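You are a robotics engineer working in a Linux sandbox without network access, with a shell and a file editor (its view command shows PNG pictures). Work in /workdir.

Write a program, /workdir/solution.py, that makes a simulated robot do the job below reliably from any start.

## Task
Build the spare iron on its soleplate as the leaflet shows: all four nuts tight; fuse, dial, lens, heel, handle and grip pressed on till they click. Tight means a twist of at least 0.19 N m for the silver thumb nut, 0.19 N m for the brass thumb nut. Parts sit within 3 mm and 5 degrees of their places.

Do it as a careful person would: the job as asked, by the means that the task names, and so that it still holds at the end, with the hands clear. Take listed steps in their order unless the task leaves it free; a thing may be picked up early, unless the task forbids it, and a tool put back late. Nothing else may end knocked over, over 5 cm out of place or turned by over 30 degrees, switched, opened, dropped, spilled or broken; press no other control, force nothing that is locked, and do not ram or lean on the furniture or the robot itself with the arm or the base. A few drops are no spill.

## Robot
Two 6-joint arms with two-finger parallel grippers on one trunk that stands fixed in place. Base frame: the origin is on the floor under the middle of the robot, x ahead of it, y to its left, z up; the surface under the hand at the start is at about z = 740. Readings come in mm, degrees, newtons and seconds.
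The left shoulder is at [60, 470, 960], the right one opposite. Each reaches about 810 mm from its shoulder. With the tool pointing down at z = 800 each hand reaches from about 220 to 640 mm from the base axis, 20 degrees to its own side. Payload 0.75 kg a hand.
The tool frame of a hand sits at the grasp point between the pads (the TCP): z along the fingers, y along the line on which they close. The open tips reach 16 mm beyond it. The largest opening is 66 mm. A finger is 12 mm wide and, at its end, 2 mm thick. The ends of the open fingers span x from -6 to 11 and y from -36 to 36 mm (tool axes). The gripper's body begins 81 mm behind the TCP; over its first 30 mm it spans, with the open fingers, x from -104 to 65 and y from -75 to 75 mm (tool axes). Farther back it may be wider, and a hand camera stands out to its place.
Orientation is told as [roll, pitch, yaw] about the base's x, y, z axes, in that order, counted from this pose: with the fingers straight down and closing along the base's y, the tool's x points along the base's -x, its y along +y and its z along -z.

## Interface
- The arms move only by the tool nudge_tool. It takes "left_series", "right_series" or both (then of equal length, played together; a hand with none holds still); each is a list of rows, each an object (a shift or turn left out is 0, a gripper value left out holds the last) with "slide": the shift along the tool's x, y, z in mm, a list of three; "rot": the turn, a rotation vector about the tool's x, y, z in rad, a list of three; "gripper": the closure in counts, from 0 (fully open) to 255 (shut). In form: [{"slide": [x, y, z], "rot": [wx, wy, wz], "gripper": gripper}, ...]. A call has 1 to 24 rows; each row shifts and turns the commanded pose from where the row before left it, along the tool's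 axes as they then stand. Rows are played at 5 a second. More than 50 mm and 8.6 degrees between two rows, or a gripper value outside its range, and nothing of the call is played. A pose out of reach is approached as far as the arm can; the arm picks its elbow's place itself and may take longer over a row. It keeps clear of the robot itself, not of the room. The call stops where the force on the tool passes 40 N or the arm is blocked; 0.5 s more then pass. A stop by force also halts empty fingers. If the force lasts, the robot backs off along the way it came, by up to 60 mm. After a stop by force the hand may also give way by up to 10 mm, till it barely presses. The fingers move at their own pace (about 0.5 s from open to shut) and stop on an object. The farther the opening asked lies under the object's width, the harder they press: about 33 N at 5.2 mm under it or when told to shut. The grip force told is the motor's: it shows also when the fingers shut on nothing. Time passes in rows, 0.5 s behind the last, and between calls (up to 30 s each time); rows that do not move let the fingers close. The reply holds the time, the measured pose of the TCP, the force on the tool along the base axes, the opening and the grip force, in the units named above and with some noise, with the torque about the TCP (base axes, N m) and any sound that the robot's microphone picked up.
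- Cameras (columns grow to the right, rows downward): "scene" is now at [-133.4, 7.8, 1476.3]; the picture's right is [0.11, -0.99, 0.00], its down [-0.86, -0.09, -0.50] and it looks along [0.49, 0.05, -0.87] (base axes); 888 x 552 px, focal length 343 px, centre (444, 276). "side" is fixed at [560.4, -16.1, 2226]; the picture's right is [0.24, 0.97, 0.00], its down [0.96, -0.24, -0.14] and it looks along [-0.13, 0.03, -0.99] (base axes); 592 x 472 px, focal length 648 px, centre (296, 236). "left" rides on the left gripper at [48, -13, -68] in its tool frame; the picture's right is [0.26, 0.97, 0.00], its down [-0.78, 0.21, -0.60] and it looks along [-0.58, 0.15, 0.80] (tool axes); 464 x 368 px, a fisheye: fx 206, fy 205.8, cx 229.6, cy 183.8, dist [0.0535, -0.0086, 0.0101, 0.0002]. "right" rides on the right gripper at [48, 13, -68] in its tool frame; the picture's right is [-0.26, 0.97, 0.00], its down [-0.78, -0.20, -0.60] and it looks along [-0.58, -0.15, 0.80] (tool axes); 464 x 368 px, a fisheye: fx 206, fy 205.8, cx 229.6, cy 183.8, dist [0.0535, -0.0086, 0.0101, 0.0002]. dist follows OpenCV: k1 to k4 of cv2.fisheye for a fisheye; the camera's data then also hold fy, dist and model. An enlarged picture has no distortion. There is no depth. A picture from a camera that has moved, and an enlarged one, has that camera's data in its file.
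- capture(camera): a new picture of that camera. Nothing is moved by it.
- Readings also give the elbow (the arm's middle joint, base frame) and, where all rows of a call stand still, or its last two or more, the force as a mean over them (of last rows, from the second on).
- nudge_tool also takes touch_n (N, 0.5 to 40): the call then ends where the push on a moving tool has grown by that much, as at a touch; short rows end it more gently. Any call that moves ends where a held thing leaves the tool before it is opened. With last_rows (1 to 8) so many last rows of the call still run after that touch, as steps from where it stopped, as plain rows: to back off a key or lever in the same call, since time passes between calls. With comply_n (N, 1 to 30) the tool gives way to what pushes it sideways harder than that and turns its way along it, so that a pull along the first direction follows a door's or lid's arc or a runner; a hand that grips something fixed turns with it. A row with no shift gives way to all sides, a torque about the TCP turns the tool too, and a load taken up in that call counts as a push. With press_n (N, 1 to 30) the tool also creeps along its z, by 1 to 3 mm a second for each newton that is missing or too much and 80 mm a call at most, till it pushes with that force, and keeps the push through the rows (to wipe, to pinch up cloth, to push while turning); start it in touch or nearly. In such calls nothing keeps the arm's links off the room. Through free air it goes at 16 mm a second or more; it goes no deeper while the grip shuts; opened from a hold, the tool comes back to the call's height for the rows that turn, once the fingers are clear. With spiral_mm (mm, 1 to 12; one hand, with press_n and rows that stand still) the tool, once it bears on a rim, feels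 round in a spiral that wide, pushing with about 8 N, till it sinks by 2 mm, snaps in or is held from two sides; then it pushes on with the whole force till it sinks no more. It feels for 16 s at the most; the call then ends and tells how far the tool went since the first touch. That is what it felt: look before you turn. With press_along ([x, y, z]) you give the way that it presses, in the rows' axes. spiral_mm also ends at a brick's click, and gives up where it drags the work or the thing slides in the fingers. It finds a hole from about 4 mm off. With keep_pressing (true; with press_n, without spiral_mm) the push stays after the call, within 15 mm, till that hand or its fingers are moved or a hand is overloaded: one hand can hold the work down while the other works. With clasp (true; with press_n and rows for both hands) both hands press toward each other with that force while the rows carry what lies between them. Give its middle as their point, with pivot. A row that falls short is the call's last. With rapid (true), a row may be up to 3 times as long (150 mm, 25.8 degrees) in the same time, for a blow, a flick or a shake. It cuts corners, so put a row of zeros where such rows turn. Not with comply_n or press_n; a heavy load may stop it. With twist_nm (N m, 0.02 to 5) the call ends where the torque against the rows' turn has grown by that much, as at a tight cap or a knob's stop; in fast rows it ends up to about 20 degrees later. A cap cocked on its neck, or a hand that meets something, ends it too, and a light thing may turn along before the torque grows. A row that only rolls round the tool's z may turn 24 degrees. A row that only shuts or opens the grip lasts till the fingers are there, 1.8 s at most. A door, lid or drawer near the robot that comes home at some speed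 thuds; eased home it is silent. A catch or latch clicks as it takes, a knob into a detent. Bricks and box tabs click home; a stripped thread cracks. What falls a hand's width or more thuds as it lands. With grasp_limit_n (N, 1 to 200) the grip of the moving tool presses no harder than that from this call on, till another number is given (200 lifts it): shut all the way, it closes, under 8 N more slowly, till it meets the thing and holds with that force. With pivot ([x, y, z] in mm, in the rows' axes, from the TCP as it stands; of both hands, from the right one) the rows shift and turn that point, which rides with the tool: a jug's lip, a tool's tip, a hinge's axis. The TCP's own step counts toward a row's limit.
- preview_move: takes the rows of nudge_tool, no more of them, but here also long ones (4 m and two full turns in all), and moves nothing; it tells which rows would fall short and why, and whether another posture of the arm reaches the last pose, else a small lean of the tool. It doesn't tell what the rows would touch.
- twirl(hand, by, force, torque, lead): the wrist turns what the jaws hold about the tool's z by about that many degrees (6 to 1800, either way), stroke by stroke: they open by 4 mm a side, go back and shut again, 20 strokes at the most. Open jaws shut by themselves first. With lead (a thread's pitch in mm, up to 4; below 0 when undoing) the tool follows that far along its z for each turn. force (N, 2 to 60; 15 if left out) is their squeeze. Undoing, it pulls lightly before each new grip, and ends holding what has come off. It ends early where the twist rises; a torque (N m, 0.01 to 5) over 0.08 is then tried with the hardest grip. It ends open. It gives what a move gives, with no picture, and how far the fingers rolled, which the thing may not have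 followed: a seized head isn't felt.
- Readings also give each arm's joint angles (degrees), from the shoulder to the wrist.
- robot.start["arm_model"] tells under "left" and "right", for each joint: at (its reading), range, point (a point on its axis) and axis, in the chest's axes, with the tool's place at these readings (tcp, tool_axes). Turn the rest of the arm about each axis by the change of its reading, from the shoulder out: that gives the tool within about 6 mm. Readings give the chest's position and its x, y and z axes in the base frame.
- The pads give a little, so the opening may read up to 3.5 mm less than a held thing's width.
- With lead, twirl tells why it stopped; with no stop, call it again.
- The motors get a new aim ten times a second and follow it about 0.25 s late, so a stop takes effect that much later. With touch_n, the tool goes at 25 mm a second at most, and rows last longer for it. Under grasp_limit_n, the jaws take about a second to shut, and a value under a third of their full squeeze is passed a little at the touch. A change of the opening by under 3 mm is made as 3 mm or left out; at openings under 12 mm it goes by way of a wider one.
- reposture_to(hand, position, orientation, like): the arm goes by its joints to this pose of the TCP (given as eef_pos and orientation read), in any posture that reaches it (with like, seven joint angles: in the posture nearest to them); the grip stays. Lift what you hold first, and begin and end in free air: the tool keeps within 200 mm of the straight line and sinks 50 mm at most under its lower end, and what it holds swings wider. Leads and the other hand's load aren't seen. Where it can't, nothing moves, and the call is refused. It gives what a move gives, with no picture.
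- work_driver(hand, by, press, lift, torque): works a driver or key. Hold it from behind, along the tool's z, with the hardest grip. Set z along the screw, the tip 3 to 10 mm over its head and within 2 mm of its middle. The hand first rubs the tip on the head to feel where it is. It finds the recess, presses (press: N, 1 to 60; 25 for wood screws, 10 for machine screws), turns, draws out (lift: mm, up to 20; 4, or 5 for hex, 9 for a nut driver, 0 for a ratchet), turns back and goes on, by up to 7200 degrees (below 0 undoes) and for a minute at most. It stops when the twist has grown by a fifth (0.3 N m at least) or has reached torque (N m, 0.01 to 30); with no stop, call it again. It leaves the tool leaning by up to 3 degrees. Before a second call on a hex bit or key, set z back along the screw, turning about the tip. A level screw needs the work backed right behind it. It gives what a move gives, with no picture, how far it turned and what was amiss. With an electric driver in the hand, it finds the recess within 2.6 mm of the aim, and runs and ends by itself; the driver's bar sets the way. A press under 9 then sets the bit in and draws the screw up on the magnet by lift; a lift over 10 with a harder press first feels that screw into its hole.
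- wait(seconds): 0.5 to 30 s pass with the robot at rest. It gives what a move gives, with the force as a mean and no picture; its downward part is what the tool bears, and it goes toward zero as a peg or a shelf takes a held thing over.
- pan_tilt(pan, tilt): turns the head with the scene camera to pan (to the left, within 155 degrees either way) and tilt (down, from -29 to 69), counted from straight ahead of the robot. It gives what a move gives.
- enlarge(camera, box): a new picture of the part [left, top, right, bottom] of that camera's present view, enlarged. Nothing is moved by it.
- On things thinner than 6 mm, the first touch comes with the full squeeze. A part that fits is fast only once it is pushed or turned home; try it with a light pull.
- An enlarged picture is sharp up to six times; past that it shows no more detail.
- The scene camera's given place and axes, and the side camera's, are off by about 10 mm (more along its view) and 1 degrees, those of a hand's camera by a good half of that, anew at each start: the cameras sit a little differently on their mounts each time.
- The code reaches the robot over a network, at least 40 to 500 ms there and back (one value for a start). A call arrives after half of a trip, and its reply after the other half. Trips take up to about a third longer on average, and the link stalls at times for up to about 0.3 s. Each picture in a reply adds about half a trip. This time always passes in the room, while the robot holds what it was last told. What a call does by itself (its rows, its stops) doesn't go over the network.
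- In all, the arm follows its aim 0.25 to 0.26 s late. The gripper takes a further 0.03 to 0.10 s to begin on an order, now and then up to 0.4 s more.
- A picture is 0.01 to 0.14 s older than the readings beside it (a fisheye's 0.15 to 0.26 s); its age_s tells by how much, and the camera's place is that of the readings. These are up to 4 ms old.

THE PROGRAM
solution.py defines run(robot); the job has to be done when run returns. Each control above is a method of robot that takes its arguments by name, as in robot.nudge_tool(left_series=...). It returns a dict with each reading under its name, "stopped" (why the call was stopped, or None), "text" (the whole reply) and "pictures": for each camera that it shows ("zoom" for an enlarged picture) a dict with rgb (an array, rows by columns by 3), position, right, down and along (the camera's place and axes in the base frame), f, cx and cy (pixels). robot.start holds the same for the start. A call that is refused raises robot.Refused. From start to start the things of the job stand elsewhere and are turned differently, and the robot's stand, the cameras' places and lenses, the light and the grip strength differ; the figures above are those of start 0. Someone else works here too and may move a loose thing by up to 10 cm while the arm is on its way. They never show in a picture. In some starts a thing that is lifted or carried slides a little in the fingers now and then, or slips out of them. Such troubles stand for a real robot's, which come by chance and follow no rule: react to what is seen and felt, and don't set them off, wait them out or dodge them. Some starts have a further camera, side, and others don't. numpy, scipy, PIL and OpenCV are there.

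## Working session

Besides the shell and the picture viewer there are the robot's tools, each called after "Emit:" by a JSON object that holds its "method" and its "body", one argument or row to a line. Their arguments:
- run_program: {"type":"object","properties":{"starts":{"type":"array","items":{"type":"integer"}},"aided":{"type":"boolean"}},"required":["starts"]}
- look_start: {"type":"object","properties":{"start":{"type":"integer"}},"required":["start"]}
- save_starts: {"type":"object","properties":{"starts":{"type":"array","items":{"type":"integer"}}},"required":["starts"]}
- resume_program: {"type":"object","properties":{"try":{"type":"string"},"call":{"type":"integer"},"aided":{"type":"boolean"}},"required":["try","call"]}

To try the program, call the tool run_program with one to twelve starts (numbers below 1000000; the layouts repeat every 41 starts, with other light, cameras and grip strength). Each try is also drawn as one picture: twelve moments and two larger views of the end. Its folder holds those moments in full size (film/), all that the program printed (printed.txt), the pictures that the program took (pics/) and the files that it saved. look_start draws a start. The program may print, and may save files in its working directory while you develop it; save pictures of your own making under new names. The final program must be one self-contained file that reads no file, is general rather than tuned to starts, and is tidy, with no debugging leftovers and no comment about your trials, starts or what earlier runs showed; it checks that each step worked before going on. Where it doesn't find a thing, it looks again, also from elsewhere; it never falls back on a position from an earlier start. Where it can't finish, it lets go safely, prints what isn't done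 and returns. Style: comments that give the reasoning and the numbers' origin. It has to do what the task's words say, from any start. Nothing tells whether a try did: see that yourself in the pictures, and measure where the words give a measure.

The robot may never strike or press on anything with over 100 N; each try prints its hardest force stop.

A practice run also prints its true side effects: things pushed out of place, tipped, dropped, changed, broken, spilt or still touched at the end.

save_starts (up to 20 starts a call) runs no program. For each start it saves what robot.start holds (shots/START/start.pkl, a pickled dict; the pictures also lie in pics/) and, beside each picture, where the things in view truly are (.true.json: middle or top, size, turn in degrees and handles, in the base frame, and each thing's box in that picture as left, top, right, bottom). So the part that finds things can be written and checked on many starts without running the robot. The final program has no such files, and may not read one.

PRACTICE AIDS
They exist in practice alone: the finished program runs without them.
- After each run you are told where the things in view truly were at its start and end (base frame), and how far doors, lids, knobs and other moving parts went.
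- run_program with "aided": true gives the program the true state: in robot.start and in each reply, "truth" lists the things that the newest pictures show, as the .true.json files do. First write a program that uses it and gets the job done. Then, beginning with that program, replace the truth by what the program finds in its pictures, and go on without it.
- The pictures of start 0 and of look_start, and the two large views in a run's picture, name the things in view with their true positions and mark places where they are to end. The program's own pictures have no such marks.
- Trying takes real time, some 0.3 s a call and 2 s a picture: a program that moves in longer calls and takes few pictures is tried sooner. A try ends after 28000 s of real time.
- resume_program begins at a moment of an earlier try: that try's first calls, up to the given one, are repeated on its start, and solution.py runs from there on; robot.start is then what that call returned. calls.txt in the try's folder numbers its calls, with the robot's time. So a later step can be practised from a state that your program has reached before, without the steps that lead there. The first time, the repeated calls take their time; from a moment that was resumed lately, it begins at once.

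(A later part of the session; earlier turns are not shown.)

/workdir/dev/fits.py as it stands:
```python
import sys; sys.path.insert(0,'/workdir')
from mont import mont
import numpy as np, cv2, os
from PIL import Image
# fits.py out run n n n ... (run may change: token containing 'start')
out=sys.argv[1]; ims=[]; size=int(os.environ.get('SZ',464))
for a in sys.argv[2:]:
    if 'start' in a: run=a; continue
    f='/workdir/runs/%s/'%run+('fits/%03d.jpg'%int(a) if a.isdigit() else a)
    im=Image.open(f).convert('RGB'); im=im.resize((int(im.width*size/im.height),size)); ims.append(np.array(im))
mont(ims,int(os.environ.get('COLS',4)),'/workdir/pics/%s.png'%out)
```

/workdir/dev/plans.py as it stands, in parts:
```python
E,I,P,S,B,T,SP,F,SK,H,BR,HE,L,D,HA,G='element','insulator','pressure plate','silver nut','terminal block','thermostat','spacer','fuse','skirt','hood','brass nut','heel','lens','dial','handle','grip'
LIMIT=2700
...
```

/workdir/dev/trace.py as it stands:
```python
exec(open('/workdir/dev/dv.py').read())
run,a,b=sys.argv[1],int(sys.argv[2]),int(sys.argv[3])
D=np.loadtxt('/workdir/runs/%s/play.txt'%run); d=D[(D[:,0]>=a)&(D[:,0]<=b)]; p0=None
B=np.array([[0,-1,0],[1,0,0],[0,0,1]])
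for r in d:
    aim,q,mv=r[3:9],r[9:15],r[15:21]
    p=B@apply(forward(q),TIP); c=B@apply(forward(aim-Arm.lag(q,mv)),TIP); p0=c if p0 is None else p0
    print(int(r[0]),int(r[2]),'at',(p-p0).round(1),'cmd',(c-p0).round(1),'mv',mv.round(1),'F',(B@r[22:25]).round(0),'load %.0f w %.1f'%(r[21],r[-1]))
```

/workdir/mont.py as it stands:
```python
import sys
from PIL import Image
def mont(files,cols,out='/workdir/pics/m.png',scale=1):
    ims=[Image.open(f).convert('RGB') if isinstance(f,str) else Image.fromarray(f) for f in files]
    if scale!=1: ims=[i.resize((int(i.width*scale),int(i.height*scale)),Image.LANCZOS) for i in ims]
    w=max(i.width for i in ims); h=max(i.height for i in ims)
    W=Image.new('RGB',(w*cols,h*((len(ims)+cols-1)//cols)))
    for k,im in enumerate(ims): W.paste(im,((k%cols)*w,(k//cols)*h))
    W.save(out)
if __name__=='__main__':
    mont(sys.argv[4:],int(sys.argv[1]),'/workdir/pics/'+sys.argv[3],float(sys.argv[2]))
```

```bash
cd /workdir && grep -v " sight \| neighbour \| hoist \| guide " runs/025_start30/notes.txt | sed -n '/STEP terminal/,/STEP thermo/p' | cut -c1-125 | awk '{ $1=""; print }' | sed 's/terminal block/TB/g' | head -48; echo ...;  grep -v " sight \| neighbour " runs/025_start30/notes.txt | sed -n '/STEP heel/,$p' | cut -c1-165 | head -50
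```

```text
 t617 l STEP TB
 t617 l route TB 5.7 0 72 [-119.8 -165. 9.4]
 t622 l examine TB [33] sup 0.12 n541 step [-3. 9.9 -5.8] [-2.7 0.9 -5.3]
 t622 l trial TB [34] sup 0.15 n300 step [-0. -0.1 0.1] [3.9 4.5 0.9]
 t629 l examine TB [35] sup 0.31 n513 step [-5.9 -5.1 -2.9] [ -8. -13. 3.2]
 t629 l trial TB [36] sup 0.29 n300 step [0.8 0.1 0. ] [1.2 1.7 1.8]
 t636 l examine TB [37] sup 0.12 n539 step [ 4.7 5. -1.3] [3. 0.8 2.6]
 t636 l trial TB [38] sup 0.69 n249 step [-1.6 0.4 -1.4] [-0.8 0.3 -0.4]
 t640 l route TB 4.0 0 1 False
 t644 l examine TB [39] sup 0.67 n543 step [1.2 2.8 4.5] [ 0.8 -1. 0. ]
 t651 l grasp TB -1.2 [-0.7 -0.5 -1.2] 56.0 [-13.7 58.6 60.2 -41.6 59.8 -81.5]
 t653 l width TB 47.2 48
 t654 l hold TB [40] sup 0.72 n293 step [-0.3 0.2 -0.3] [ 0.3 -0.8 -0. ]
 t663 l hold TB [41] sup 0.64 n585 step [ 0.2 0. -0.2] [ 0. 0.3 -0.1]
 t685 l entry TB 6.1 9.4 [-0.7 0.6 6.1] 0.0
 t687 l snag TB 6.0 0.0
 t693 l snag TB 5.9 0.0
 t699 l snag TB 5.9 0.0
 t706 l seat TB 5.8 0.0 [-0.8 0.5 5.8]
 t709 l examine TB [43] sup 0.67 n587 step [0.5 0.1 0.8] [-0.4 -1.9 0. ]
 t709 l check TB 0.9 6.6 2.2
 t717 l examine TB [44] sup 0.59 n528 step [ 0.6 -0.4 0.5] [-0.1 0.5 -0.1]
 t717 l check TB 0.5 7.1 1.7
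 t722 l examine TB [45] sup 0.66 n533 step [-0.7 0.5 -0.4] [-0.2 -0.6 -0.4]
 t722 l check TB 1.0 6.7 2.4
 t722 l route TB 0.2 0 14 False
 t728 l examine TB [46] sup 0.60 n558 step [ 0.4 -0. -0.2] [ 0.3 -0.1 0.2]
 t740 l grasp TB -1.7 [-0.3 0.3 -1.7] 66.0 [-34.9 43. 76.8 -2.1 59. 56.9]
 t741 l width TB 47.2 48
 t743 l hold TB [47] sup 0.64 n300 step [-0.5 -0.2 -0. ] [-0.2 0.3 0.1]
 t745 l hold TB [48] sup 0.61 n600 step [-0. -0. -0.] [0. 0. 0.]
 t769 l entry TB 6.4 9.4 [-1.4 -0.5 6.4] 0.0
 t775 l stirred in TB 6.6
 t777 l hold TB [50] sup 0.63 n600 step [-0. 0. 0.1] [-0.1 -0.1 -0. ]
 t800 l entry TB 6.6 9.4 [-1. -0.4 6.6] 0.0
 t806 l stirred in TB 6.6
 t808 l hold TB [52] sup 0.62 n600 step [ 0. -0. -0.] [0. 0. 0.]
 t833 l entry TB 6.6 9.4 [-1.4 -0.3 6.6] 0.0
 t839 l stirred in TB 6.3
 t840 l snag TB 6.4 0.0
 t846 l snag TB 6.7 0.0
 t853 l snag TB 6.6 0.0
 t859 l seat TB 6.4 0.0 [0.1 0.6 6.4]
 t862 l examine TB [54] sup 0.59 n566 step [0.5 0.2 0.2] [-0.4 -0.2 -0.2]
 t862 l check TB 0.7 6.8 0.4
 t867 l examine TB [55] sup 0.60 n529 step [-0.1 -0.5 0.1] [-0.3 0.7 0.3]
 t867 l check TB 0.5 6.9 0.6
 t872 l examine TB [56] sup 0.53 n533 step [-0.7 0.5 -0.8] [-0.1 -0.5 -0.8]
...
#1888 t2493 l STEP heel 
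#1888 t2493 l route heel 6.1 1 2 [ -61.  -164.6   26.6]
#1893 t2505 r examine heel [190] sup 0.61 n510 step [-0.1  1.1 -1.8] [0.  0.4 0.6]
#1898 t2510 r grasp heel -1.8 [ 0.4  0.6 -1.8] 58.0 [-1.3 50.5 73.2 52.4 72.4 62.7]
#1899 t2512 r width heel 35.7 36
#1901 t2515 r hoist  12.0 [ 0.5 -0.8 -4.5] 519.4 525.8 None
#1902 t2515 r hold heel [191] sup 0.57 n265 step [ 1.4 -0.3 -0.7] [-0.  -4.6  0.4]
#1904 t2522 r TROUBLE heel the part slipped out of the fingers
#1919 t0 - survey  ['lens', 'handle', 'dial'] ['heel', 'lens', 'handle'] [-0.9  3. ] [-13.1  31.8]
#1935 t2578 l found by hand heel [  31.3 -104.8   49.2] [-0.7 -0.2  0.7]
#1935 t2578 l route heel 1.6 0 44 False
#1939 t2594 l examine heel [192] sup 0.01 n492 step [0.  0.9 1. ] [ 0.6  0.1 -0. ]
#1939 t2594 l trial heel [193] sup 0.14 n180 step [ 1.1 -0.   0. ] [ 1.1  2.9 -0.4]
#1943 t2600 l examine heel [194] sup 0.01 n526 step [-0.5 -0.4 -0.6] [-0.5 -1.2 -1. ]
#1943 t2600 l trial heel [195] sup 0.07 n108 step [0.  0.4 0. ] [ 0.2  0.6 -1. ]
#1947 t2607 l examine heel [196] sup 0.05 n560 step [-3.1  6.5 11.1] [-14.    5.5   7.3]
#1947 t2607 l trial heel [197] sup 0.08 n179 step [ 0.1 -0.  -0. ] [ 2.   1.5 -0.3]
#1949 t2615 l TROUBLE heel the arm was stopped on its way (stopped in row 11 (left hand): the force on the tool passed its limit at 46 N (the readings are from after
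#1963 t0 - survey  ['dial', 'lens', 'handle', 'heel'] ['heel', 'lens', 'handle'] [-0.9  2.9] [-13.3  36. ]
#1963 t0 - route heel 1.6 0 46 False
#1967 t2647 l examine heel [198] sup 0.01 n501 step [0.5 0.3 0.2] [ 0.4 -0.5 -1.6]
#1967 t2647 l trial heel [199] sup 0.13 n174 step [ 0.4 -1.  -0. ] [2.  0.1 1. ]
#1971 t2653 l examine heel [200] sup 0.01 n531 step [ 0.3 -0.2 -0.3] [-1.5 -0.5 -1.5]
#1971 t2653 l trial heel [201] sup 0.03 n91 step [-0.5  0.1 -0. ] [ 1.5 -1.6  0.8]
#1975 t2660 l examine heel [202] sup 0.08 n534 step [-4.2  5.2 10.1] [-11.  -11.1   5.8]
#1975 t2660 l trial heel [203] sup 0.07 n88 step [-0.3 -0.6 -0. ] [ 2.5 -0.6 -0.7]
#1977 t2667 l TROUBLE heel the arm was stopped on its way (stopped in row 10 (left hand): the force on the tool passed its limit at 45 N (the readings are from after
#1991 t0 - survey  ['dial', 'lens', 'handle', 'heel'] ['heel', 'lens', 'handle', 'dial'] [-0.9  2.9] [-13.2  35.8]
#1991 t0 - route heel 1.6 0 46 False
#1992 t2672 l STOP  Late()
```

```bash
cd /workdir && export OMP_NUM_THREADS=1 OPENBLAS_NUM_THREADS=1 && for f in runs/025_*/notes.txt; do awk -v f=$f '/ width /{w=$5" "$6} / hoist /{ if ($5>0 && w !~ /pressure/) print f, w, $0}' $f; done | cut -c1-150; python3 dev/trace.py 025_start30 1896 1904; SZ=400 COLS=4 python3 dev/fits.py i2 025_start30 38 39 41 43 44 45 190 191
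```

```text
runs/025_start21/notes.txt thermostat 24.8 #506 t881 l hoist  4.8 [-2.4  2.5 -2.6] 532.5 579.6 None
runs/025_start21/notes.txt thermostat 24.8 #605 t987 l hoist  4.8 [1.1 0.4 0.3] 583.4 665.9 None
runs/025_start24/notes.txt thermostat 30.9 #691 t1273 l hoist  4.1 [-0.   3.4  0.4] 493.4 588.9 None
runs/025_start30/notes.txt hood 56.0 #1431 t1814 l hoist  5.1 [ 0.3  0.5 -3.7] 579.2 696.3 None
runs/025_start30/notes.txt hood 56.0 #1538 t1924 l hoist  5.1 [-0.   0.2 -2.3] 451.5 527.4 None
runs/025_start30/notes.txt heel 35.7 #1901 t2515 r hoist  12.0 [ 0.5 -0.8 -4.5] 519.4 525.8 None
runs/025_start35/notes.txt terminal block #433 t727 l hoist  2.9 [ 0.2  0.1 -0.1] 554.4 626.1 None
runs/025_start35/notes.txt hood 54.7 #728 t1034 r hoist  3.9 [ 0.4 -0.8 -1.3] 516.5 556.2 None
1896 1 at [ 1.  -0.8 -4.4] cmd [0. 0. 0.] mv [-0.1  1.   1.   1.  -1.  -1. ] F [ 1. -6.  3.] load 0 w 58.1
1897 1 at [  0.9  -0.7 -12.3] cmd [-0.1  0.  -8.3] mv [ 0.1  1.   1.   1.  -1.  -1. ] F [ 1. -5.  3.] load 0 w 58.1
1898 1 at [  0.1   0.7 -19.4] cmd [ -0.3   0.1 -16.2] mv [-0.   1.  -0.6  1.  -1.  -1. ] F [-1. -8.  4.] load 0 w 58.1
1899 2 at [  0.2   0.7 -19.9] cmd [  0.2   1.6 -10.2] mv [-0.   1.  -0.6  1.  -1.  -1. ] F [-1. -8. -0.] load 0 w 35.7
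1900 6 at [ 2.7 -2.  28.1] cmd [ 1.2  0.4 40.7] mv [-0. -1. -1. -1.  1.  1.] F [ -0.   2. -10.] load 0 w 35.7
1901 2 at [ 1.7 -0.3 36.3] cmd [-0.5  3.1 50.9] mv [-1. -1.  1.  1.  1.  1.] F [  1.  12. -10.] load 12 w 35.7
1904 28 at [-443.2 -243.7  107.3] cmd [-468.7 -247.7  -23.5] mv [ 1.  1. -1. -1. -1. -1.] F [-6.  3. -2.] load 12 w 0.0
```

View /workdir/pics/i2.png

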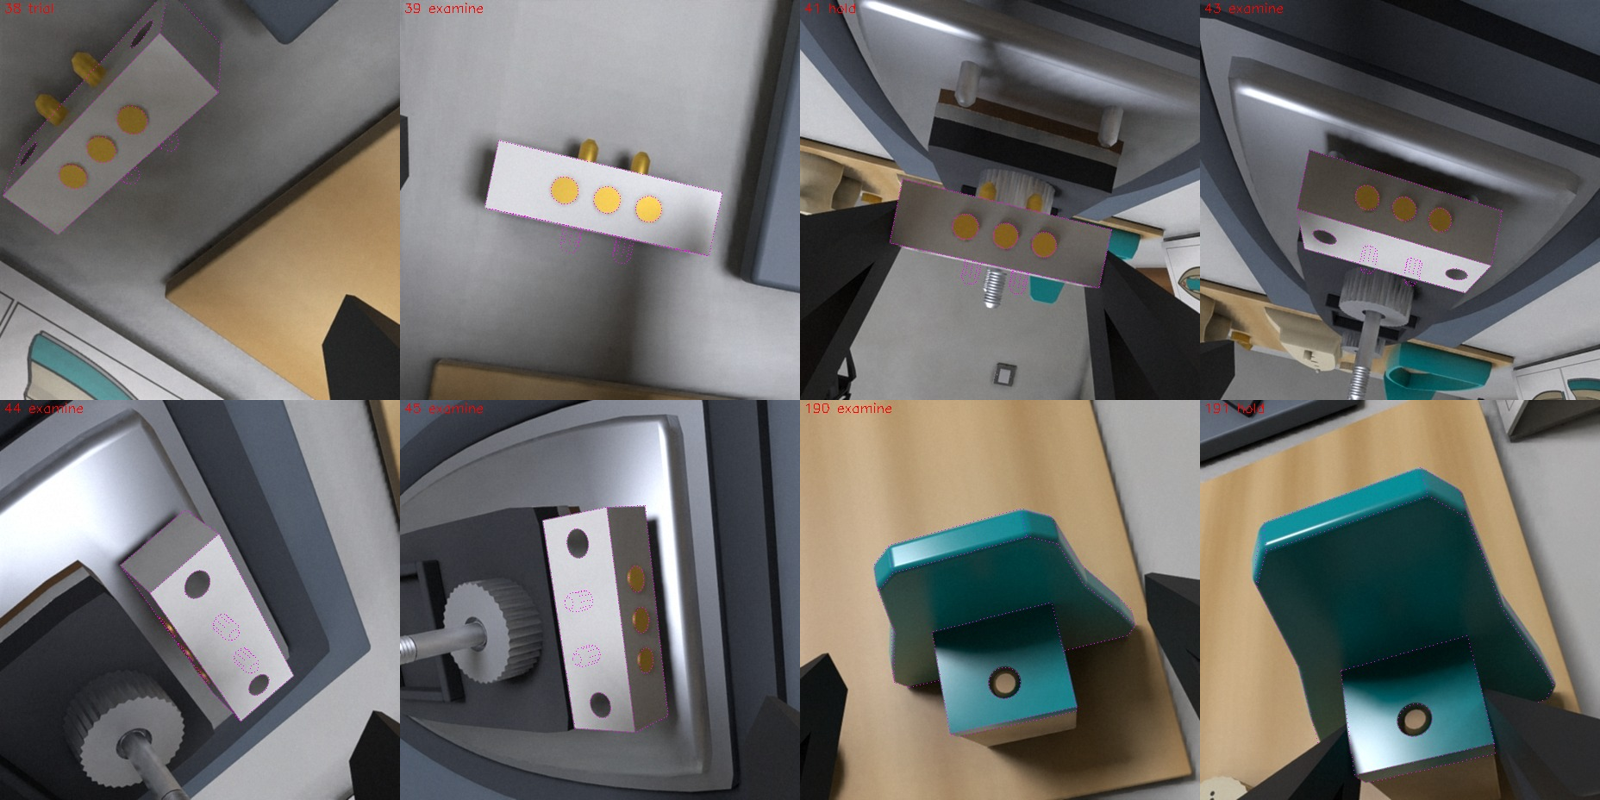

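```bash
cd /workdir && wc -l src/* && cat src/40_arm.py
```

```text
   214 src/10_geom.py
    71 src/20_models.py
    64 src/25_parts.py
   328 src/30_vision.py
   449 src/40_arm.py
   124 src/50_room.py
   277 src/55_grasps.py
   328 src/60_survey.py
   339 src/70_task.py
   367 src/80_job.py
  2561 total


# ---------------------------------------------------------------------------------------------------------------------
# The arms. All poses here are true poses in the bench's axes; joint angles are those that the motors read.
# ---------------------------------------------------------------------------------------------------------------------

# Links, from robot.start["arm_model"]: the upper arm is cranked, 300 mm along and 60 mm across.
UPPER_ARM, CRANK, FOREARM, HAND = math.hypot(300, 60), math.atan2(60, 300), 300.0, 199.8
DOWN = np.diag([-1.0, 1.0, -1.0])  # the tool's axes at roll, pitch and yaw 0
# A little inside the real ranges (the shoulder's ends at 70), and away from a straight elbow (11) and wrist (0).
JOINT_RANGE = np.radians([[-120, 120], [-80, 69], [28, 155], [-130, 130], [7, 120], [-171, 171]])
STIFFNESS = np.array([150, 500, 400, 150, 115, 30]) * 1e3  # N mm per radian, from pressing on the table
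MOST_LOAD = 12.0  # N: the heaviest part, the pressure plate, weighs about 7, and friction adds to that


def spin(axis, angles):
    """Rotation matrices about y (1) or z (2) for an array of angles."""
    R = np.zeros((*np.shape(angles), 3, 3))
    i, j = (axis + 1) % 3, (axis + 2) % 3
    R[..., axis, axis] = 1
    R[..., i, i] = R[..., j, j] = np.cos(angles)
    R[..., j, i] = np.sin(angles)
    R[..., i, j] = -R[..., j, i]
    return R


def forward(q):
    """The tool's pose from the shoulder, for one set of joint angles or an array of them."""
    q = np.moveaxis(np.asarray(q), -1, 0)
    waist = spin(2, q[0])
    forearm = waist @ spin(1, q[1] + q[2])
    T = np.zeros((*q.shape[1:], 4, 4))
    T[..., :3, :3] = forearm @ spin(2, q[3]) @ spin(1, q[4]) @ spin(2, q[5])
    T[..., :3, 3] = UPPER_ARM * (waist @ spin(1, q[1] + CRANK))[..., 2] + FOREARM * forearm[..., 2] + HAND * T[..., :3, 2]
    T[..., 3, 3] = 1
    return T


def inverse(T):
    """The joint angles (elbow up, wrist bent down) for poses from the shoulder. Toward a pose that is beyond
    reach the arm stretches till its elbow is 14 degrees from straight."""
    x, y, z = np.moveaxis(T[..., :3, 3] - HAND * T[..., :3, 2], -1, 0)
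    bend = np.arccos(np.clip((x * x + y * y + z * z - UPPER_ARM ** 2 - FOREARM ** 2) / (2 * UPPER_ARM * FOREARM), -1, 0.97))
    waist, elbow = np.arctan2(y, x), bend + CRANK
    shoulder = np.arctan2(np.hypot(x, y), z) - np.arctan2(FOREARM * np.sin(bend), UPPER_ARM + FOREARM * np.cos(bend)) - CRANK
    M = np.swapaxes(spin(2, waist) @ spin(1, shoulder + elbow), -1, -2) @ T[..., :3, :3]
    return np.stack([waist, shoulder, elbow, np.arctan2(M[..., 1, 2], M[..., 0, 2]),
                     np.arccos(np.clip(M[..., 2, 2], -1, 1)), np.arctan2(M[..., 2, 1], -M[..., 2, 0])], -1)


def wrist_radius(q):
    return UPPER_ARM * np.sin(q[..., 1] + CRANK) + FOREARM * np.sin(q[..., 1] + q[..., 2])


def range_left(q):
    """How far (radians) the joint nearest to the end of its range is from it; negative beyond it."""
    return np.minimum(q - JOINT_RANGE[:, 0], JOINT_RANGE[:, 1] - q).min(-1)


def joint_room(q):
    """The same, where the wrist must also clear the trunk: it stays 135 mm ahead of the shoulders, at 100 mm a radian."""
    return np.minimum(range_left(q), (wrist_radius(q) * np.cos(q[..., 0]) - 135) / 100)


def eased(length):
    """Fractions of a way that is so many full rows long: it starts within two rows and stops within three."""
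    for n in itertools.count(1):
        k = np.arange(n)
        steps = np.minimum(1, np.minimum((k + 1) / 2, (n - k) / 3))
        if steps.sum() >= length:
            return np.cumsum(steps) / steps.sum()


class Trouble(Exception):
    """A step did not go as planned."""


class Missing(Trouble):
    """A part is not where it was thought to be."""


class Arm:
    """One arm with its hand camera.

    The readings are some degrees off the true pose. A Kalman filter learns why from every picture of the bench. Its
    state is the offset of each joint, the part of that which changes with posture, the sag of three joints, and small
    errors in the places of the shoulder and of the tool.
    """
    OFFSETS, LOCAL, SAG, SHOULDER, TOOL = slice(0, 6), slice(6, 12), slice(12, 15), slice(15, 21), slice(21, 27)
    LOCAL_SPREAD = np.radians([0.08, 0.1, 0.1, 0.2, 0.2, 0.2])

    def __init__(self, robot, side):
        self.robot, self.side = robot, side
        self.way = 1 if side == "left" else -1
        self.shoulder = shift(60, 470 * self.way, 960)
        self.base = shift(0, 0, -TABLE_Z)  # the robot's base in the bench's axes, once the bench is found
        self.state = np.zeros(27)
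        self.covariance = np.diag(np.square([*np.radians([1, 1.3, 1.3, 2.3, 2, 2.3]), *self.LOCAL_SPREAD,
                                             *np.radians([0.7, 0.7, 0.7]), 16, 16, 2, *np.radians([0.15, 0.15, 1]),
                                             0.5, 0.5, 0.5, *np.radians([0.3, 0.3, 0.3])]))
        self.clicked = False  # whether a click has been heard since this was last reset
        self.read(robot.start)
        self.aim, self.last_seen = self.q.copy(), self.q.copy()
        self.moving = np.ones(6)  # the way each joint was last driven
        self.adrift = False  # whether the robot has changed the commanded pose by itself
        self.load = 0.0  # the weight (N) for which the commands make up
        self.told_mount = self.mount = self.wide = None

    # Where the tool is --------------------------------------------------------------------------------------------

    def read(self, reply):
        told = pose(Rotation.from_euler("xyz", reply[self.side + "_orientation"], degrees=True).as_matrix() @ DOWN,
                    reply[self.side + "_eef_pos"])
        self.q = inverse(inv(self.shoulder) @ told)
        self.width = reply[self.side + "_width"]
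        self.force = self.base[:3, :3] @ reply[self.side + "_force"]
        self.torque = self.base[:3, :3] @ reply[self.side + "_torque"]
        self.clicked |= "snap" in reply["text"]
        self.reply = reply

    def nearness(self, q):
        """How much of the posture's own error, as last seen, still holds at q."""
        return np.exp(-np.linalg.norm((q - self.last_seen) * [1, 1, 1, 0.5, 0.5, 0.3], axis=-1, keepdims=True) / 0.35)

    def joint_errors(self, q, state):
        errors = state[self.OFFSETS] + self.nearness(q) * state[self.LOCAL]
        pitch = q[..., 1] + q[..., 2]
        errors[..., [1, 2, 4]] += state[self.SAG] * np.stack([wrist_radius(q) / 500 - 1, np.sin(pitch) - 1,
                                                              np.sin(pitch + q[..., 4])], -1)
        return errors

    def tool(self, q=None, state=None):
        q, state = self.q if q is None else q, self.state if state is None else state
        return (from_six(state[self.SHOULDER]) @ self.base @ self.shoulder @ forward(q + self.joint_errors(q, state))
                @ from_six(state[self.TOOL]))

    def joints(self, T):
        """The joint angles that put the tool at T (one pose or an array of them)."""
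        true = inverse(inv(from_six(self.state[self.SHOULDER]) @ self.base @ self.shoulder) @ T
                       @ inv(from_six(self.state[self.TOOL])))
        return true - self.joint_errors(true - self.joint_errors(true, self.state), self.state)

    def sensitivity(self, point):
        """How the hand's true pose (shift at a point, turn) changes with each number of the filter's state."""
        back = inv(self.tool())
        moves = [shift(-point) @ self.tool(state=self.state + 1e-5 * e) @ back @ shift(point) for e in np.eye(27)]
        return np.array([six(move) for move in moves]).T / 1e-5

    def uncertainty(self, point):
        """The covariance of the hand's true pose, about a point."""
        keep = np.ones(27)
        keep[self.LOCAL] = near = self.nearness(self.q)[0]
        self.state, self.last_seen = self.state * keep, self.q.copy()
        self.covariance = self.covariance * np.outer(keep, keep)
        self.covariance[self.LOCAL, self.LOCAL] += np.diag(self.LOCAL_SPREAD ** 2) * max(1 - near ** 2, 0.01)
        J = self.sensitivity(point)
        return J @ self.covariance @ J.T

    def learn(self, found, landmark):
        """Takes in the fit of a landmark. It seemed displaced by as much as the hand truly is the other way."""
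        J = self.sensitivity(landmark.middle)
        prior = np.linalg.inv(J @ self.covariance @ J.T)
        gain = self.covariance @ J.T @ prior
        self.state = self.state - gain @ found.step
        self.covariance = self.covariance - gain @ (np.linalg.inv(prior) - np.linalg.inv(prior + found.information)) @ gain.T

    # Looking ------------------------------------------------------------------------------------------------------

    def find_mount(self):
        """Finds where the camera truly sits (up to 20 mm from where it is said to) from the open fingers in its pictures.
        Black fingers need a pale background, so the picture from the start is used too."""
        self.read(self.robot.wait(seconds=0.5))
        views = [View(reply["pictures"][self.side]) for reply in (self.robot.start, self.robot.capture(camera=self.side))]
        self.wide = views[1]
        self.told_mount = views[0].T = views[1].T = inv(self.shoulder @ forward(self.q)) @ self.wide.T
        found = max((locate(views, fingers(self.width), shift(guess), doubt(4, 0.5), tries=1, enough=1, count=500)
                     for guess in itertools.product((-10, 0, 10), repeat=3)), key=lambda candidate: candidate.support)
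        self.mount = inv(found.T) @ self.told_mount
        return found.support > 0.4

    def take(self, picture):
        """A view from a picture of this hand's camera, whose told place also gives the newest joint angles."""
        view = View(picture, self.wide.gains)
        self.q = inverse(inv(self.shoulder) @ view.T @ inv(self.told_mount))
        view.q, view.T = self.q, self.tool() @ self.mount
        return view

    def look(self):
        return self.take(self.robot.capture(camera=self.side)["pictures"][self.side])

    def zoom(self, points, margin=10):
        """An enlarged view of points, at 5.5 pixels to the mm at most: finer than that, knurls hide the outlines."""
        self.wide.T = self.tool() @ self.mount
        p = np.clip(self.wide.project(points), 0, self.wide.size)
        least = self.wide.size[0] * self.wide.f[0] / 5.5 / np.linalg.norm(np.mean(points, 0) - self.wide.T[:3, 3])
        side = float(np.clip(max(np.ptp(p, axis=0).max() + 2 * margin, least), 78, 300))
        low = np.clip((p.min(0) + p.max(0) - side) / 2, 0, self.wide.size - side)
        reply = self.robot.enlarge(camera=self.side, box=[int(b) for b in (*low, *(low + side))])
        return self.take(reply["pictures"]["zoom"])

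    def blinds(self):
        """The fingers, as a screen for this hand's pictures."""
        return fingers(self.width), self.tool()

    def sight(self, landmark, views, screens, tries=6, stray=0.0):
        """Fits a landmark to the views and, if they bear it out, corrects the filter and the views' poses by it.
        It lies loose, and may have strayed by so many mm. The hand then takes its bearings from where it is now."""
        leeway = np.zeros(27)
        leeway[self.SHOULDER] = np.square([stray, stray, 0, 0, 0, stray / 300])
        self.covariance = self.covariance + np.diag(leeway)
        covariance = self.uncertainty(landmark.middle)
        for view in views:
            view.T = self.tool(view.q) @ self.mount
        found = locate(views, landmark, np.eye(4), covariance, [self.blinds(), *screens], tries, count=500)
        note("sight", "", found.support, found.count, found.step[:3], np.degrees(found.step[3:]), found.surprise)
        if found.support < 0.42 or found.count < 60 or found.surprise > 40:
            self.covariance = self.covariance - np.diag(leeway)
            return False
        self.learn(found, landmark)
        for view in views:
            view.T = self.tool(view.q) @ self.mount
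        return True

    # Moving -------------------------------------------------------------------------------------------------------

    @staticmethod
    def lag(q, moving=0):
        """How far the command must lead each joint: gravity's sag, and friction the way the joint is moving.
        Both grow at the shoulder with the arm's reach. Measured by moving each joint to and fro."""
        reach = wrist_radius(q)
        sag = np.radians([0, -0.2 - 0.0025 * reach, -0.35, 0, -0.05, 0])
        return sag + moving * np.radians([0.14, 0.42 + 0.0014 * reach, 0.35, 0.17, 0.25, 0.17])

    @staticmethod
    def give(q, point):
        """How far each joint gives way to a newton that pushes a point of the tool up, and how far (mm) that point."""
        heights = forward(q + 1e-5 * np.eye(7, 6))[:, 2] @ (*point, 1)
        levers = (heights[:6] - heights[6]) / 1e-5
        return levers / STIFFNESS, levers @ (levers / STIFFNESS)

    def command(self, q, moving=0, push=0.0, point=TIP):
        """The angles to command for the joints to be at q, moving one way or the other, and for a push down."""
        return q + self.lag(q, moving) + self.give(q, point)[0] * (self.load - push)

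    def play(self, aims, opening=None, **options):
        """Commands the joint angles, a set per row. Returns why the robot stopped, or None."""
        rows, here, longest = [], forward(self.aim), 3 if options.get("rapid") else 1
        for there in forward(np.array(aims)):
            move = inv(here) @ there
            pieces = math.ceil(max(np.linalg.norm(move[:3, 3]) / 49, np.linalg.norm(vector_of(move)) / rad(8.5), 1e-9) / longest)
            stages = [blend(here, there, k / pieces) for k in range(pieces + 1)]
            for step in (six(inv(a) @ b) for a, b in zip(stages, stages[1:])):
                rows.append({"slide": step[:3].round(4).tolist(), "rot": step[3:].round(7).tolist()})
            here = there
        if opening is not None:
            rows[0]["gripper"] = int(round(255 * (1 - min(opening, OPEN) / OPEN)))
        self.aim = np.array(aims[-1])
        for first in range(0, len(rows), 24):
            self.read(self.robot.nudge_tool(**{self.side + "_series": rows[first:first + 24]}, **options))
            stopped = self.reply["stopped"] or "out of reach" in self.reply["text"] and "a row fell short"
            if stopped:
                self.aim = self.q.copy()
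                self.regain_command()
                if "left the tool" in stopped:
                    raise Missing("the part slipped out of the fingers")
                return stopped
        return None

    def place_by_joints(self, aim, **like):
        """An absolute move, after which the commanded pose is known exactly. The rows only ever shift it."""
        T = self.shoulder @ forward(aim)
        angles = Rotation.from_matrix(T[:3, :3] @ DOWN).as_euler("xyz", degrees=True)
        self.read(self.robot.reposture_to(hand=self.side, position=T[:3, 3].tolist(), orientation=angles.tolist(), **like))
        self.aim, self.adrift = aim, False

    def start_up(self):
        """Parks beside the robot, out of the head camera's view of the bench."""
        self.parked = inverse(inv(self.shoulder) @ pose(DOWN, (230, 520 * self.way, 1050)))
        self.place_by_joints(self.parked)

    def regain_command(self):
        """A stop leaves the commanded pose some mm from the reading. A move to where the tool is sets it anew."""
        try:
            self.place_by_joints(self.command(self.q), like=self.reply[self.side + "_joint angles"])
        except self.robot.Refused:
            self.adrift = True

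    def follow(self, path, opening=None, push=0, **options):
        """Follows a path of joint angles, leading them by their lag. A new opening is made before the move."""
        if range_left(np.array(path)).min() < rad(-3.5):
            raise Trouble("a move would leave the arm's reach")
        aims, previous = [] if opening is None else [self.aim], self.q
        for q in path:
            self.moving = np.where(abs(q - previous) > rad(0.004), np.sign(q - previous), self.moving)
            aims.append(self.command(q, self.moving, push))
            previous = q
        return self.play(aims, opening, **options)

    def timed(self, waypoints, speed, pace=7.3):
        """Rows along waypoints in joint space, at a speed in mm a second and a pace in degrees a row."""
        waypoints = np.array(waypoints)
        poses = forward(waypoints)
        turns = Rotation.from_matrix(np.swapaxes(poses[:-1, :3, :3], 1, 2) @ poses[1:, :3, :3]).magnitude()
        lengths = np.maximum(np.linalg.norm(np.diff(poses[:, :3, 3], axis=0), axis=1) / (speed / 5),
                             np.maximum(turns, abs(np.diff(waypoints, axis=0)).max(1) * 0.7) / rad(pace))
        along = np.concatenate([[0], np.cumsum(lengths + 1e-9)])
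        return np.column_stack([np.interp(eased(along[-1]) * along[-1], along, joint) for joint in waypoints.T])

    def line(self, T, speed=100, **options):
        """Goes straight to a pose."""
        here = self.tool()
        return self.follow(self.timed(self.joints(np.array([blend(here, T, t) for t in np.linspace(0, 1, 9)])), speed), **options)

    def rise(self, height, speed=80):
        return self.line(shift(0, 0, height) @ self.tool(), speed)

    def hoist(self, height):
        """Lifts a load, and learns its weight from how far the tool falls short. False if it does not come up."""
        goal = shift(0, 0, height) @ self.tool()
        stopped = self.line(goal, 80)
        while not stopped and self.offset(goal)[2] < -5 and self.load < MOST_LOAD:
            self.load = min(self.load + (-self.offset(goal)[2] - 2) / self.give(self.q, TIP)[1], MOST_LOAD)
            stopped = self.line(goal, 80)
        note("hoist", "", self.load, self.offset(goal), wrist_radius(self.q), np.hypot(*forward(self.q)[:2, 3]), stopped)
        return not stopped and self.offset(goal)[2] >= -8

    def step(self, T, push=0.0, point=TIP, lead=1.0):
        """One row toward a pose close by, pushing down at a point of the tool with so many newtons. lead is the share
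        of the joints' friction that is made up for."""
        q = self.joints(T)
        self.moving = lead * np.clip((q - push * self.give(q, point)[0] - self.q) / rad(0.06), -1, 1)
        return self.play([self.command(q, self.moving, push, point)])

    def offset(self, T, point=TIP):
        """How far a point of the tool is from where it would be at pose T."""
        return apply(self.tool(), point) - apply(T, point)

    def settle(self, T, point=TIP, within=0.7, rounds=4):
        """Trims the pose sideways. Each small move lands within about 0.8 mm, so it may take a few."""
        for _ in range(rounds):
            off = self.offset(T, point)
            if np.hypot(*off[:2]) < within and abs(off[2]) < 2.5:
                break
            self.step(T)

    def lower(self, T, point=TIP, end=0.0, stride=3.0, push=0.0, search=()):
        """Lets the tool down in strides till it is at the height end above pose T, and returns the height reached.

        Friction in the joints drowns the force reading, so a touch shows only as strides that make no headway. The
        tool then pushes, and slides to each of the sideways shifts in search, till it sinks again or all are tried.
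        """
        lowest = height = self.offset(T, point)[2]
        stalls, side = 0, np.zeros(2)
        while height > end + 0.8 and stalls < 2 + (len(search) + 1 if push else 0):
            if stalls < 2:
                stopped = self.step(shift(*side, max(lowest - stride, end) - 1.5 * stalls) @ T)
            else:
                side = side if stalls == 2 else search[stalls - 3]
                stopped = self.step(shift(*side, min(height, lowest + 1) - 1) @ T, push, point)
            height = self.offset(T, point)[2]
            if stopped:
                break
            stalls = 0 if height < lowest - (0.6 if stalls < 2 else 1.5) else stalls + 1
            lowest = min(lowest, height) if stalls < 3 else lowest
        return height

    def stir(self, T, point, radius, reach):
        """Wiggles a part (of that radius, at a point of the tool) that is caught on an edge, pushing it down with 5 N.
        It is drawn to and fro through its aim in ever new directions, reach mm each way, and twisted by as much."""
        height, beats = self.offset(T, point)[2] - 1.5, 2 * math.pi * (np.arange(18) + 1)
        poses = [shift(0, 0, height) @ shift(rot_z(beat / 26 + reach)[:3, 0] * reach * math.sin(beat / 6))
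                 @ turn(UP * reach / max(radius, 50) * math.sin(beat / 9), apply(T, point)) @ T for beat in beats]
        return self.follow(self.joints(np.array(poses)), push=5)

    def relax(self):
        """Commands the pose that the tool has, so that it neither pushes nor creeps."""
        self.play([self.command(self.q)])

    def grip(self, opening, **options):
        """Opens or shuts the fingers with the arm relaxed."""
        return self.play([self.command(self.q)] * 2, opening, **options)


def pointing(at, heading, lean, roll=0.0):
    """A tool pose whose fingertips are at a point, leaning toward a heading. At roll 0 the camera is underneath."""
    return shift(at) @ rot_z(heading) @ rot_y(-lean) @ pose(DOWN) @ rot_z(roll) @ shift(-TIP)


# ---------------------------------------------------------------------------------------------------------------------
# The head camera
# ---------------------------------------------------------------------------------------------------------------------

def top_view(view, xs, ys, z):
    """The colours that a view shows on a level grid (rows along y), and where it shows any."""
    X, Y = np.meshgrid(xs, ys)
    p = view.project(np.dstack([X, Y, np.full_like(X, z)]))
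    return view.colours(p), view.inside(p, 1)


class Head:
    def __init__(self, robot):
        self.robot = robot
        self.wide = self.base = None

    def find_bench(self):
        """Finds the bench, and so the robot's base in the bench's axes. Other head angles are tried if need be."""
        for pan, tilt in ((0, 50), (0, 42), (12, 52), (-12, 52), (0, 60)):
            self.robot.pan_tilt(pan=pan, tilt=tilt)
            view = self.wide = View(self.robot.capture(camera="scene")["pictures"]["scene"])
            guess = self.rough_bench(view)
            found = locate([view], BENCH, guess, doubt(12, (1, 1, 2.5)), tries=6, enough=0.6, count=600)
            if found.support > 0.4 and found.count > 300:
                # The table is level and its height known; the rest of the fit's pose is the camera's error.
                level = shift(*found.T[:2, 3], TABLE_Z) @ rot_z(math.atan2(found.T[1, 0], found.T[0, 0]))
                view.T, self.base = inv(found.T) @ view.T, inv(level)
                return
        raise Trouble("the jig and its boards are not in sight")

    @staticmethod
    def rough_bench(view, cell=6):
        """Slides and turns the pattern of two wooden boards with the slate jig between them over the table."""
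        xs, ys = np.arange(-300, 1300, cell, float), np.arange(-900, 900, cell, float)
        colours, seen = top_view(view, xs, ys, TABLE_Z + BOARD_TOP)
        picture = ((likeness(colours, np.array(WOOD)) - likeness(colours, np.array(SLATE))) * seen).astype(np.float32)
        half = 85
        X, Y = np.meshgrid(*[np.arange(-half, half + 1) * cell] * 2)
        best = (-np.inf,)
        for yaw in np.radians(np.arange(-180, 180, 3)):
            x, y = X * math.cos(yaw) + Y * math.sin(yaw), Y * math.cos(yaw) - X * math.sin(yaw)
            beyond = np.maximum(abs(abs(x) - 305) - 150, abs(y + 20) - 165)  # distance outside the nearer board
            pattern = (beyond < 0) * 1.0 - (beyond > 0) * (beyond < 30) - (abs(x) < 128) * (abs(y) < 80) * 1.5
            scores = cv2.matchTemplate(picture, pattern.astype(np.float32), cv2.TM_CCORR)
            row, column = np.unravel_index(scores.argmax(), scores.shape)
            best = max(best, (scores[row, column], xs[column + half], ys[row + half], yaw))
        return shift(best[1], best[2], TABLE_Z) @ rot_z(best[3])

    def enlarge(self, middle, width):
        """An enlarged view, so many pixels of the wide one across, about one of its pixels."""
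        size = np.minimum(self.wide.size * width / self.wide.size[0], self.wide.size)
        low = np.clip(middle - size / 2, 0, self.wide.size - size)
        reply = self.robot.enlarge(camera="scene", box=[int(b) for b in (*low, *(low + size))])
        view = View(reply["pictures"]["zoom"], self.wide.gains)
        view.T = self.wide.T
        return view

    def zoom(self, points, margin=8):
        p = self.wide.project(points)
        extent = (np.ptp(p, axis=0) + 2 * margin) / self.wide.size
        return self.enlarge((p.min(0) + p.max(0)) / 2, self.wide.size[0] * max(*extent, 1 / 6))
```

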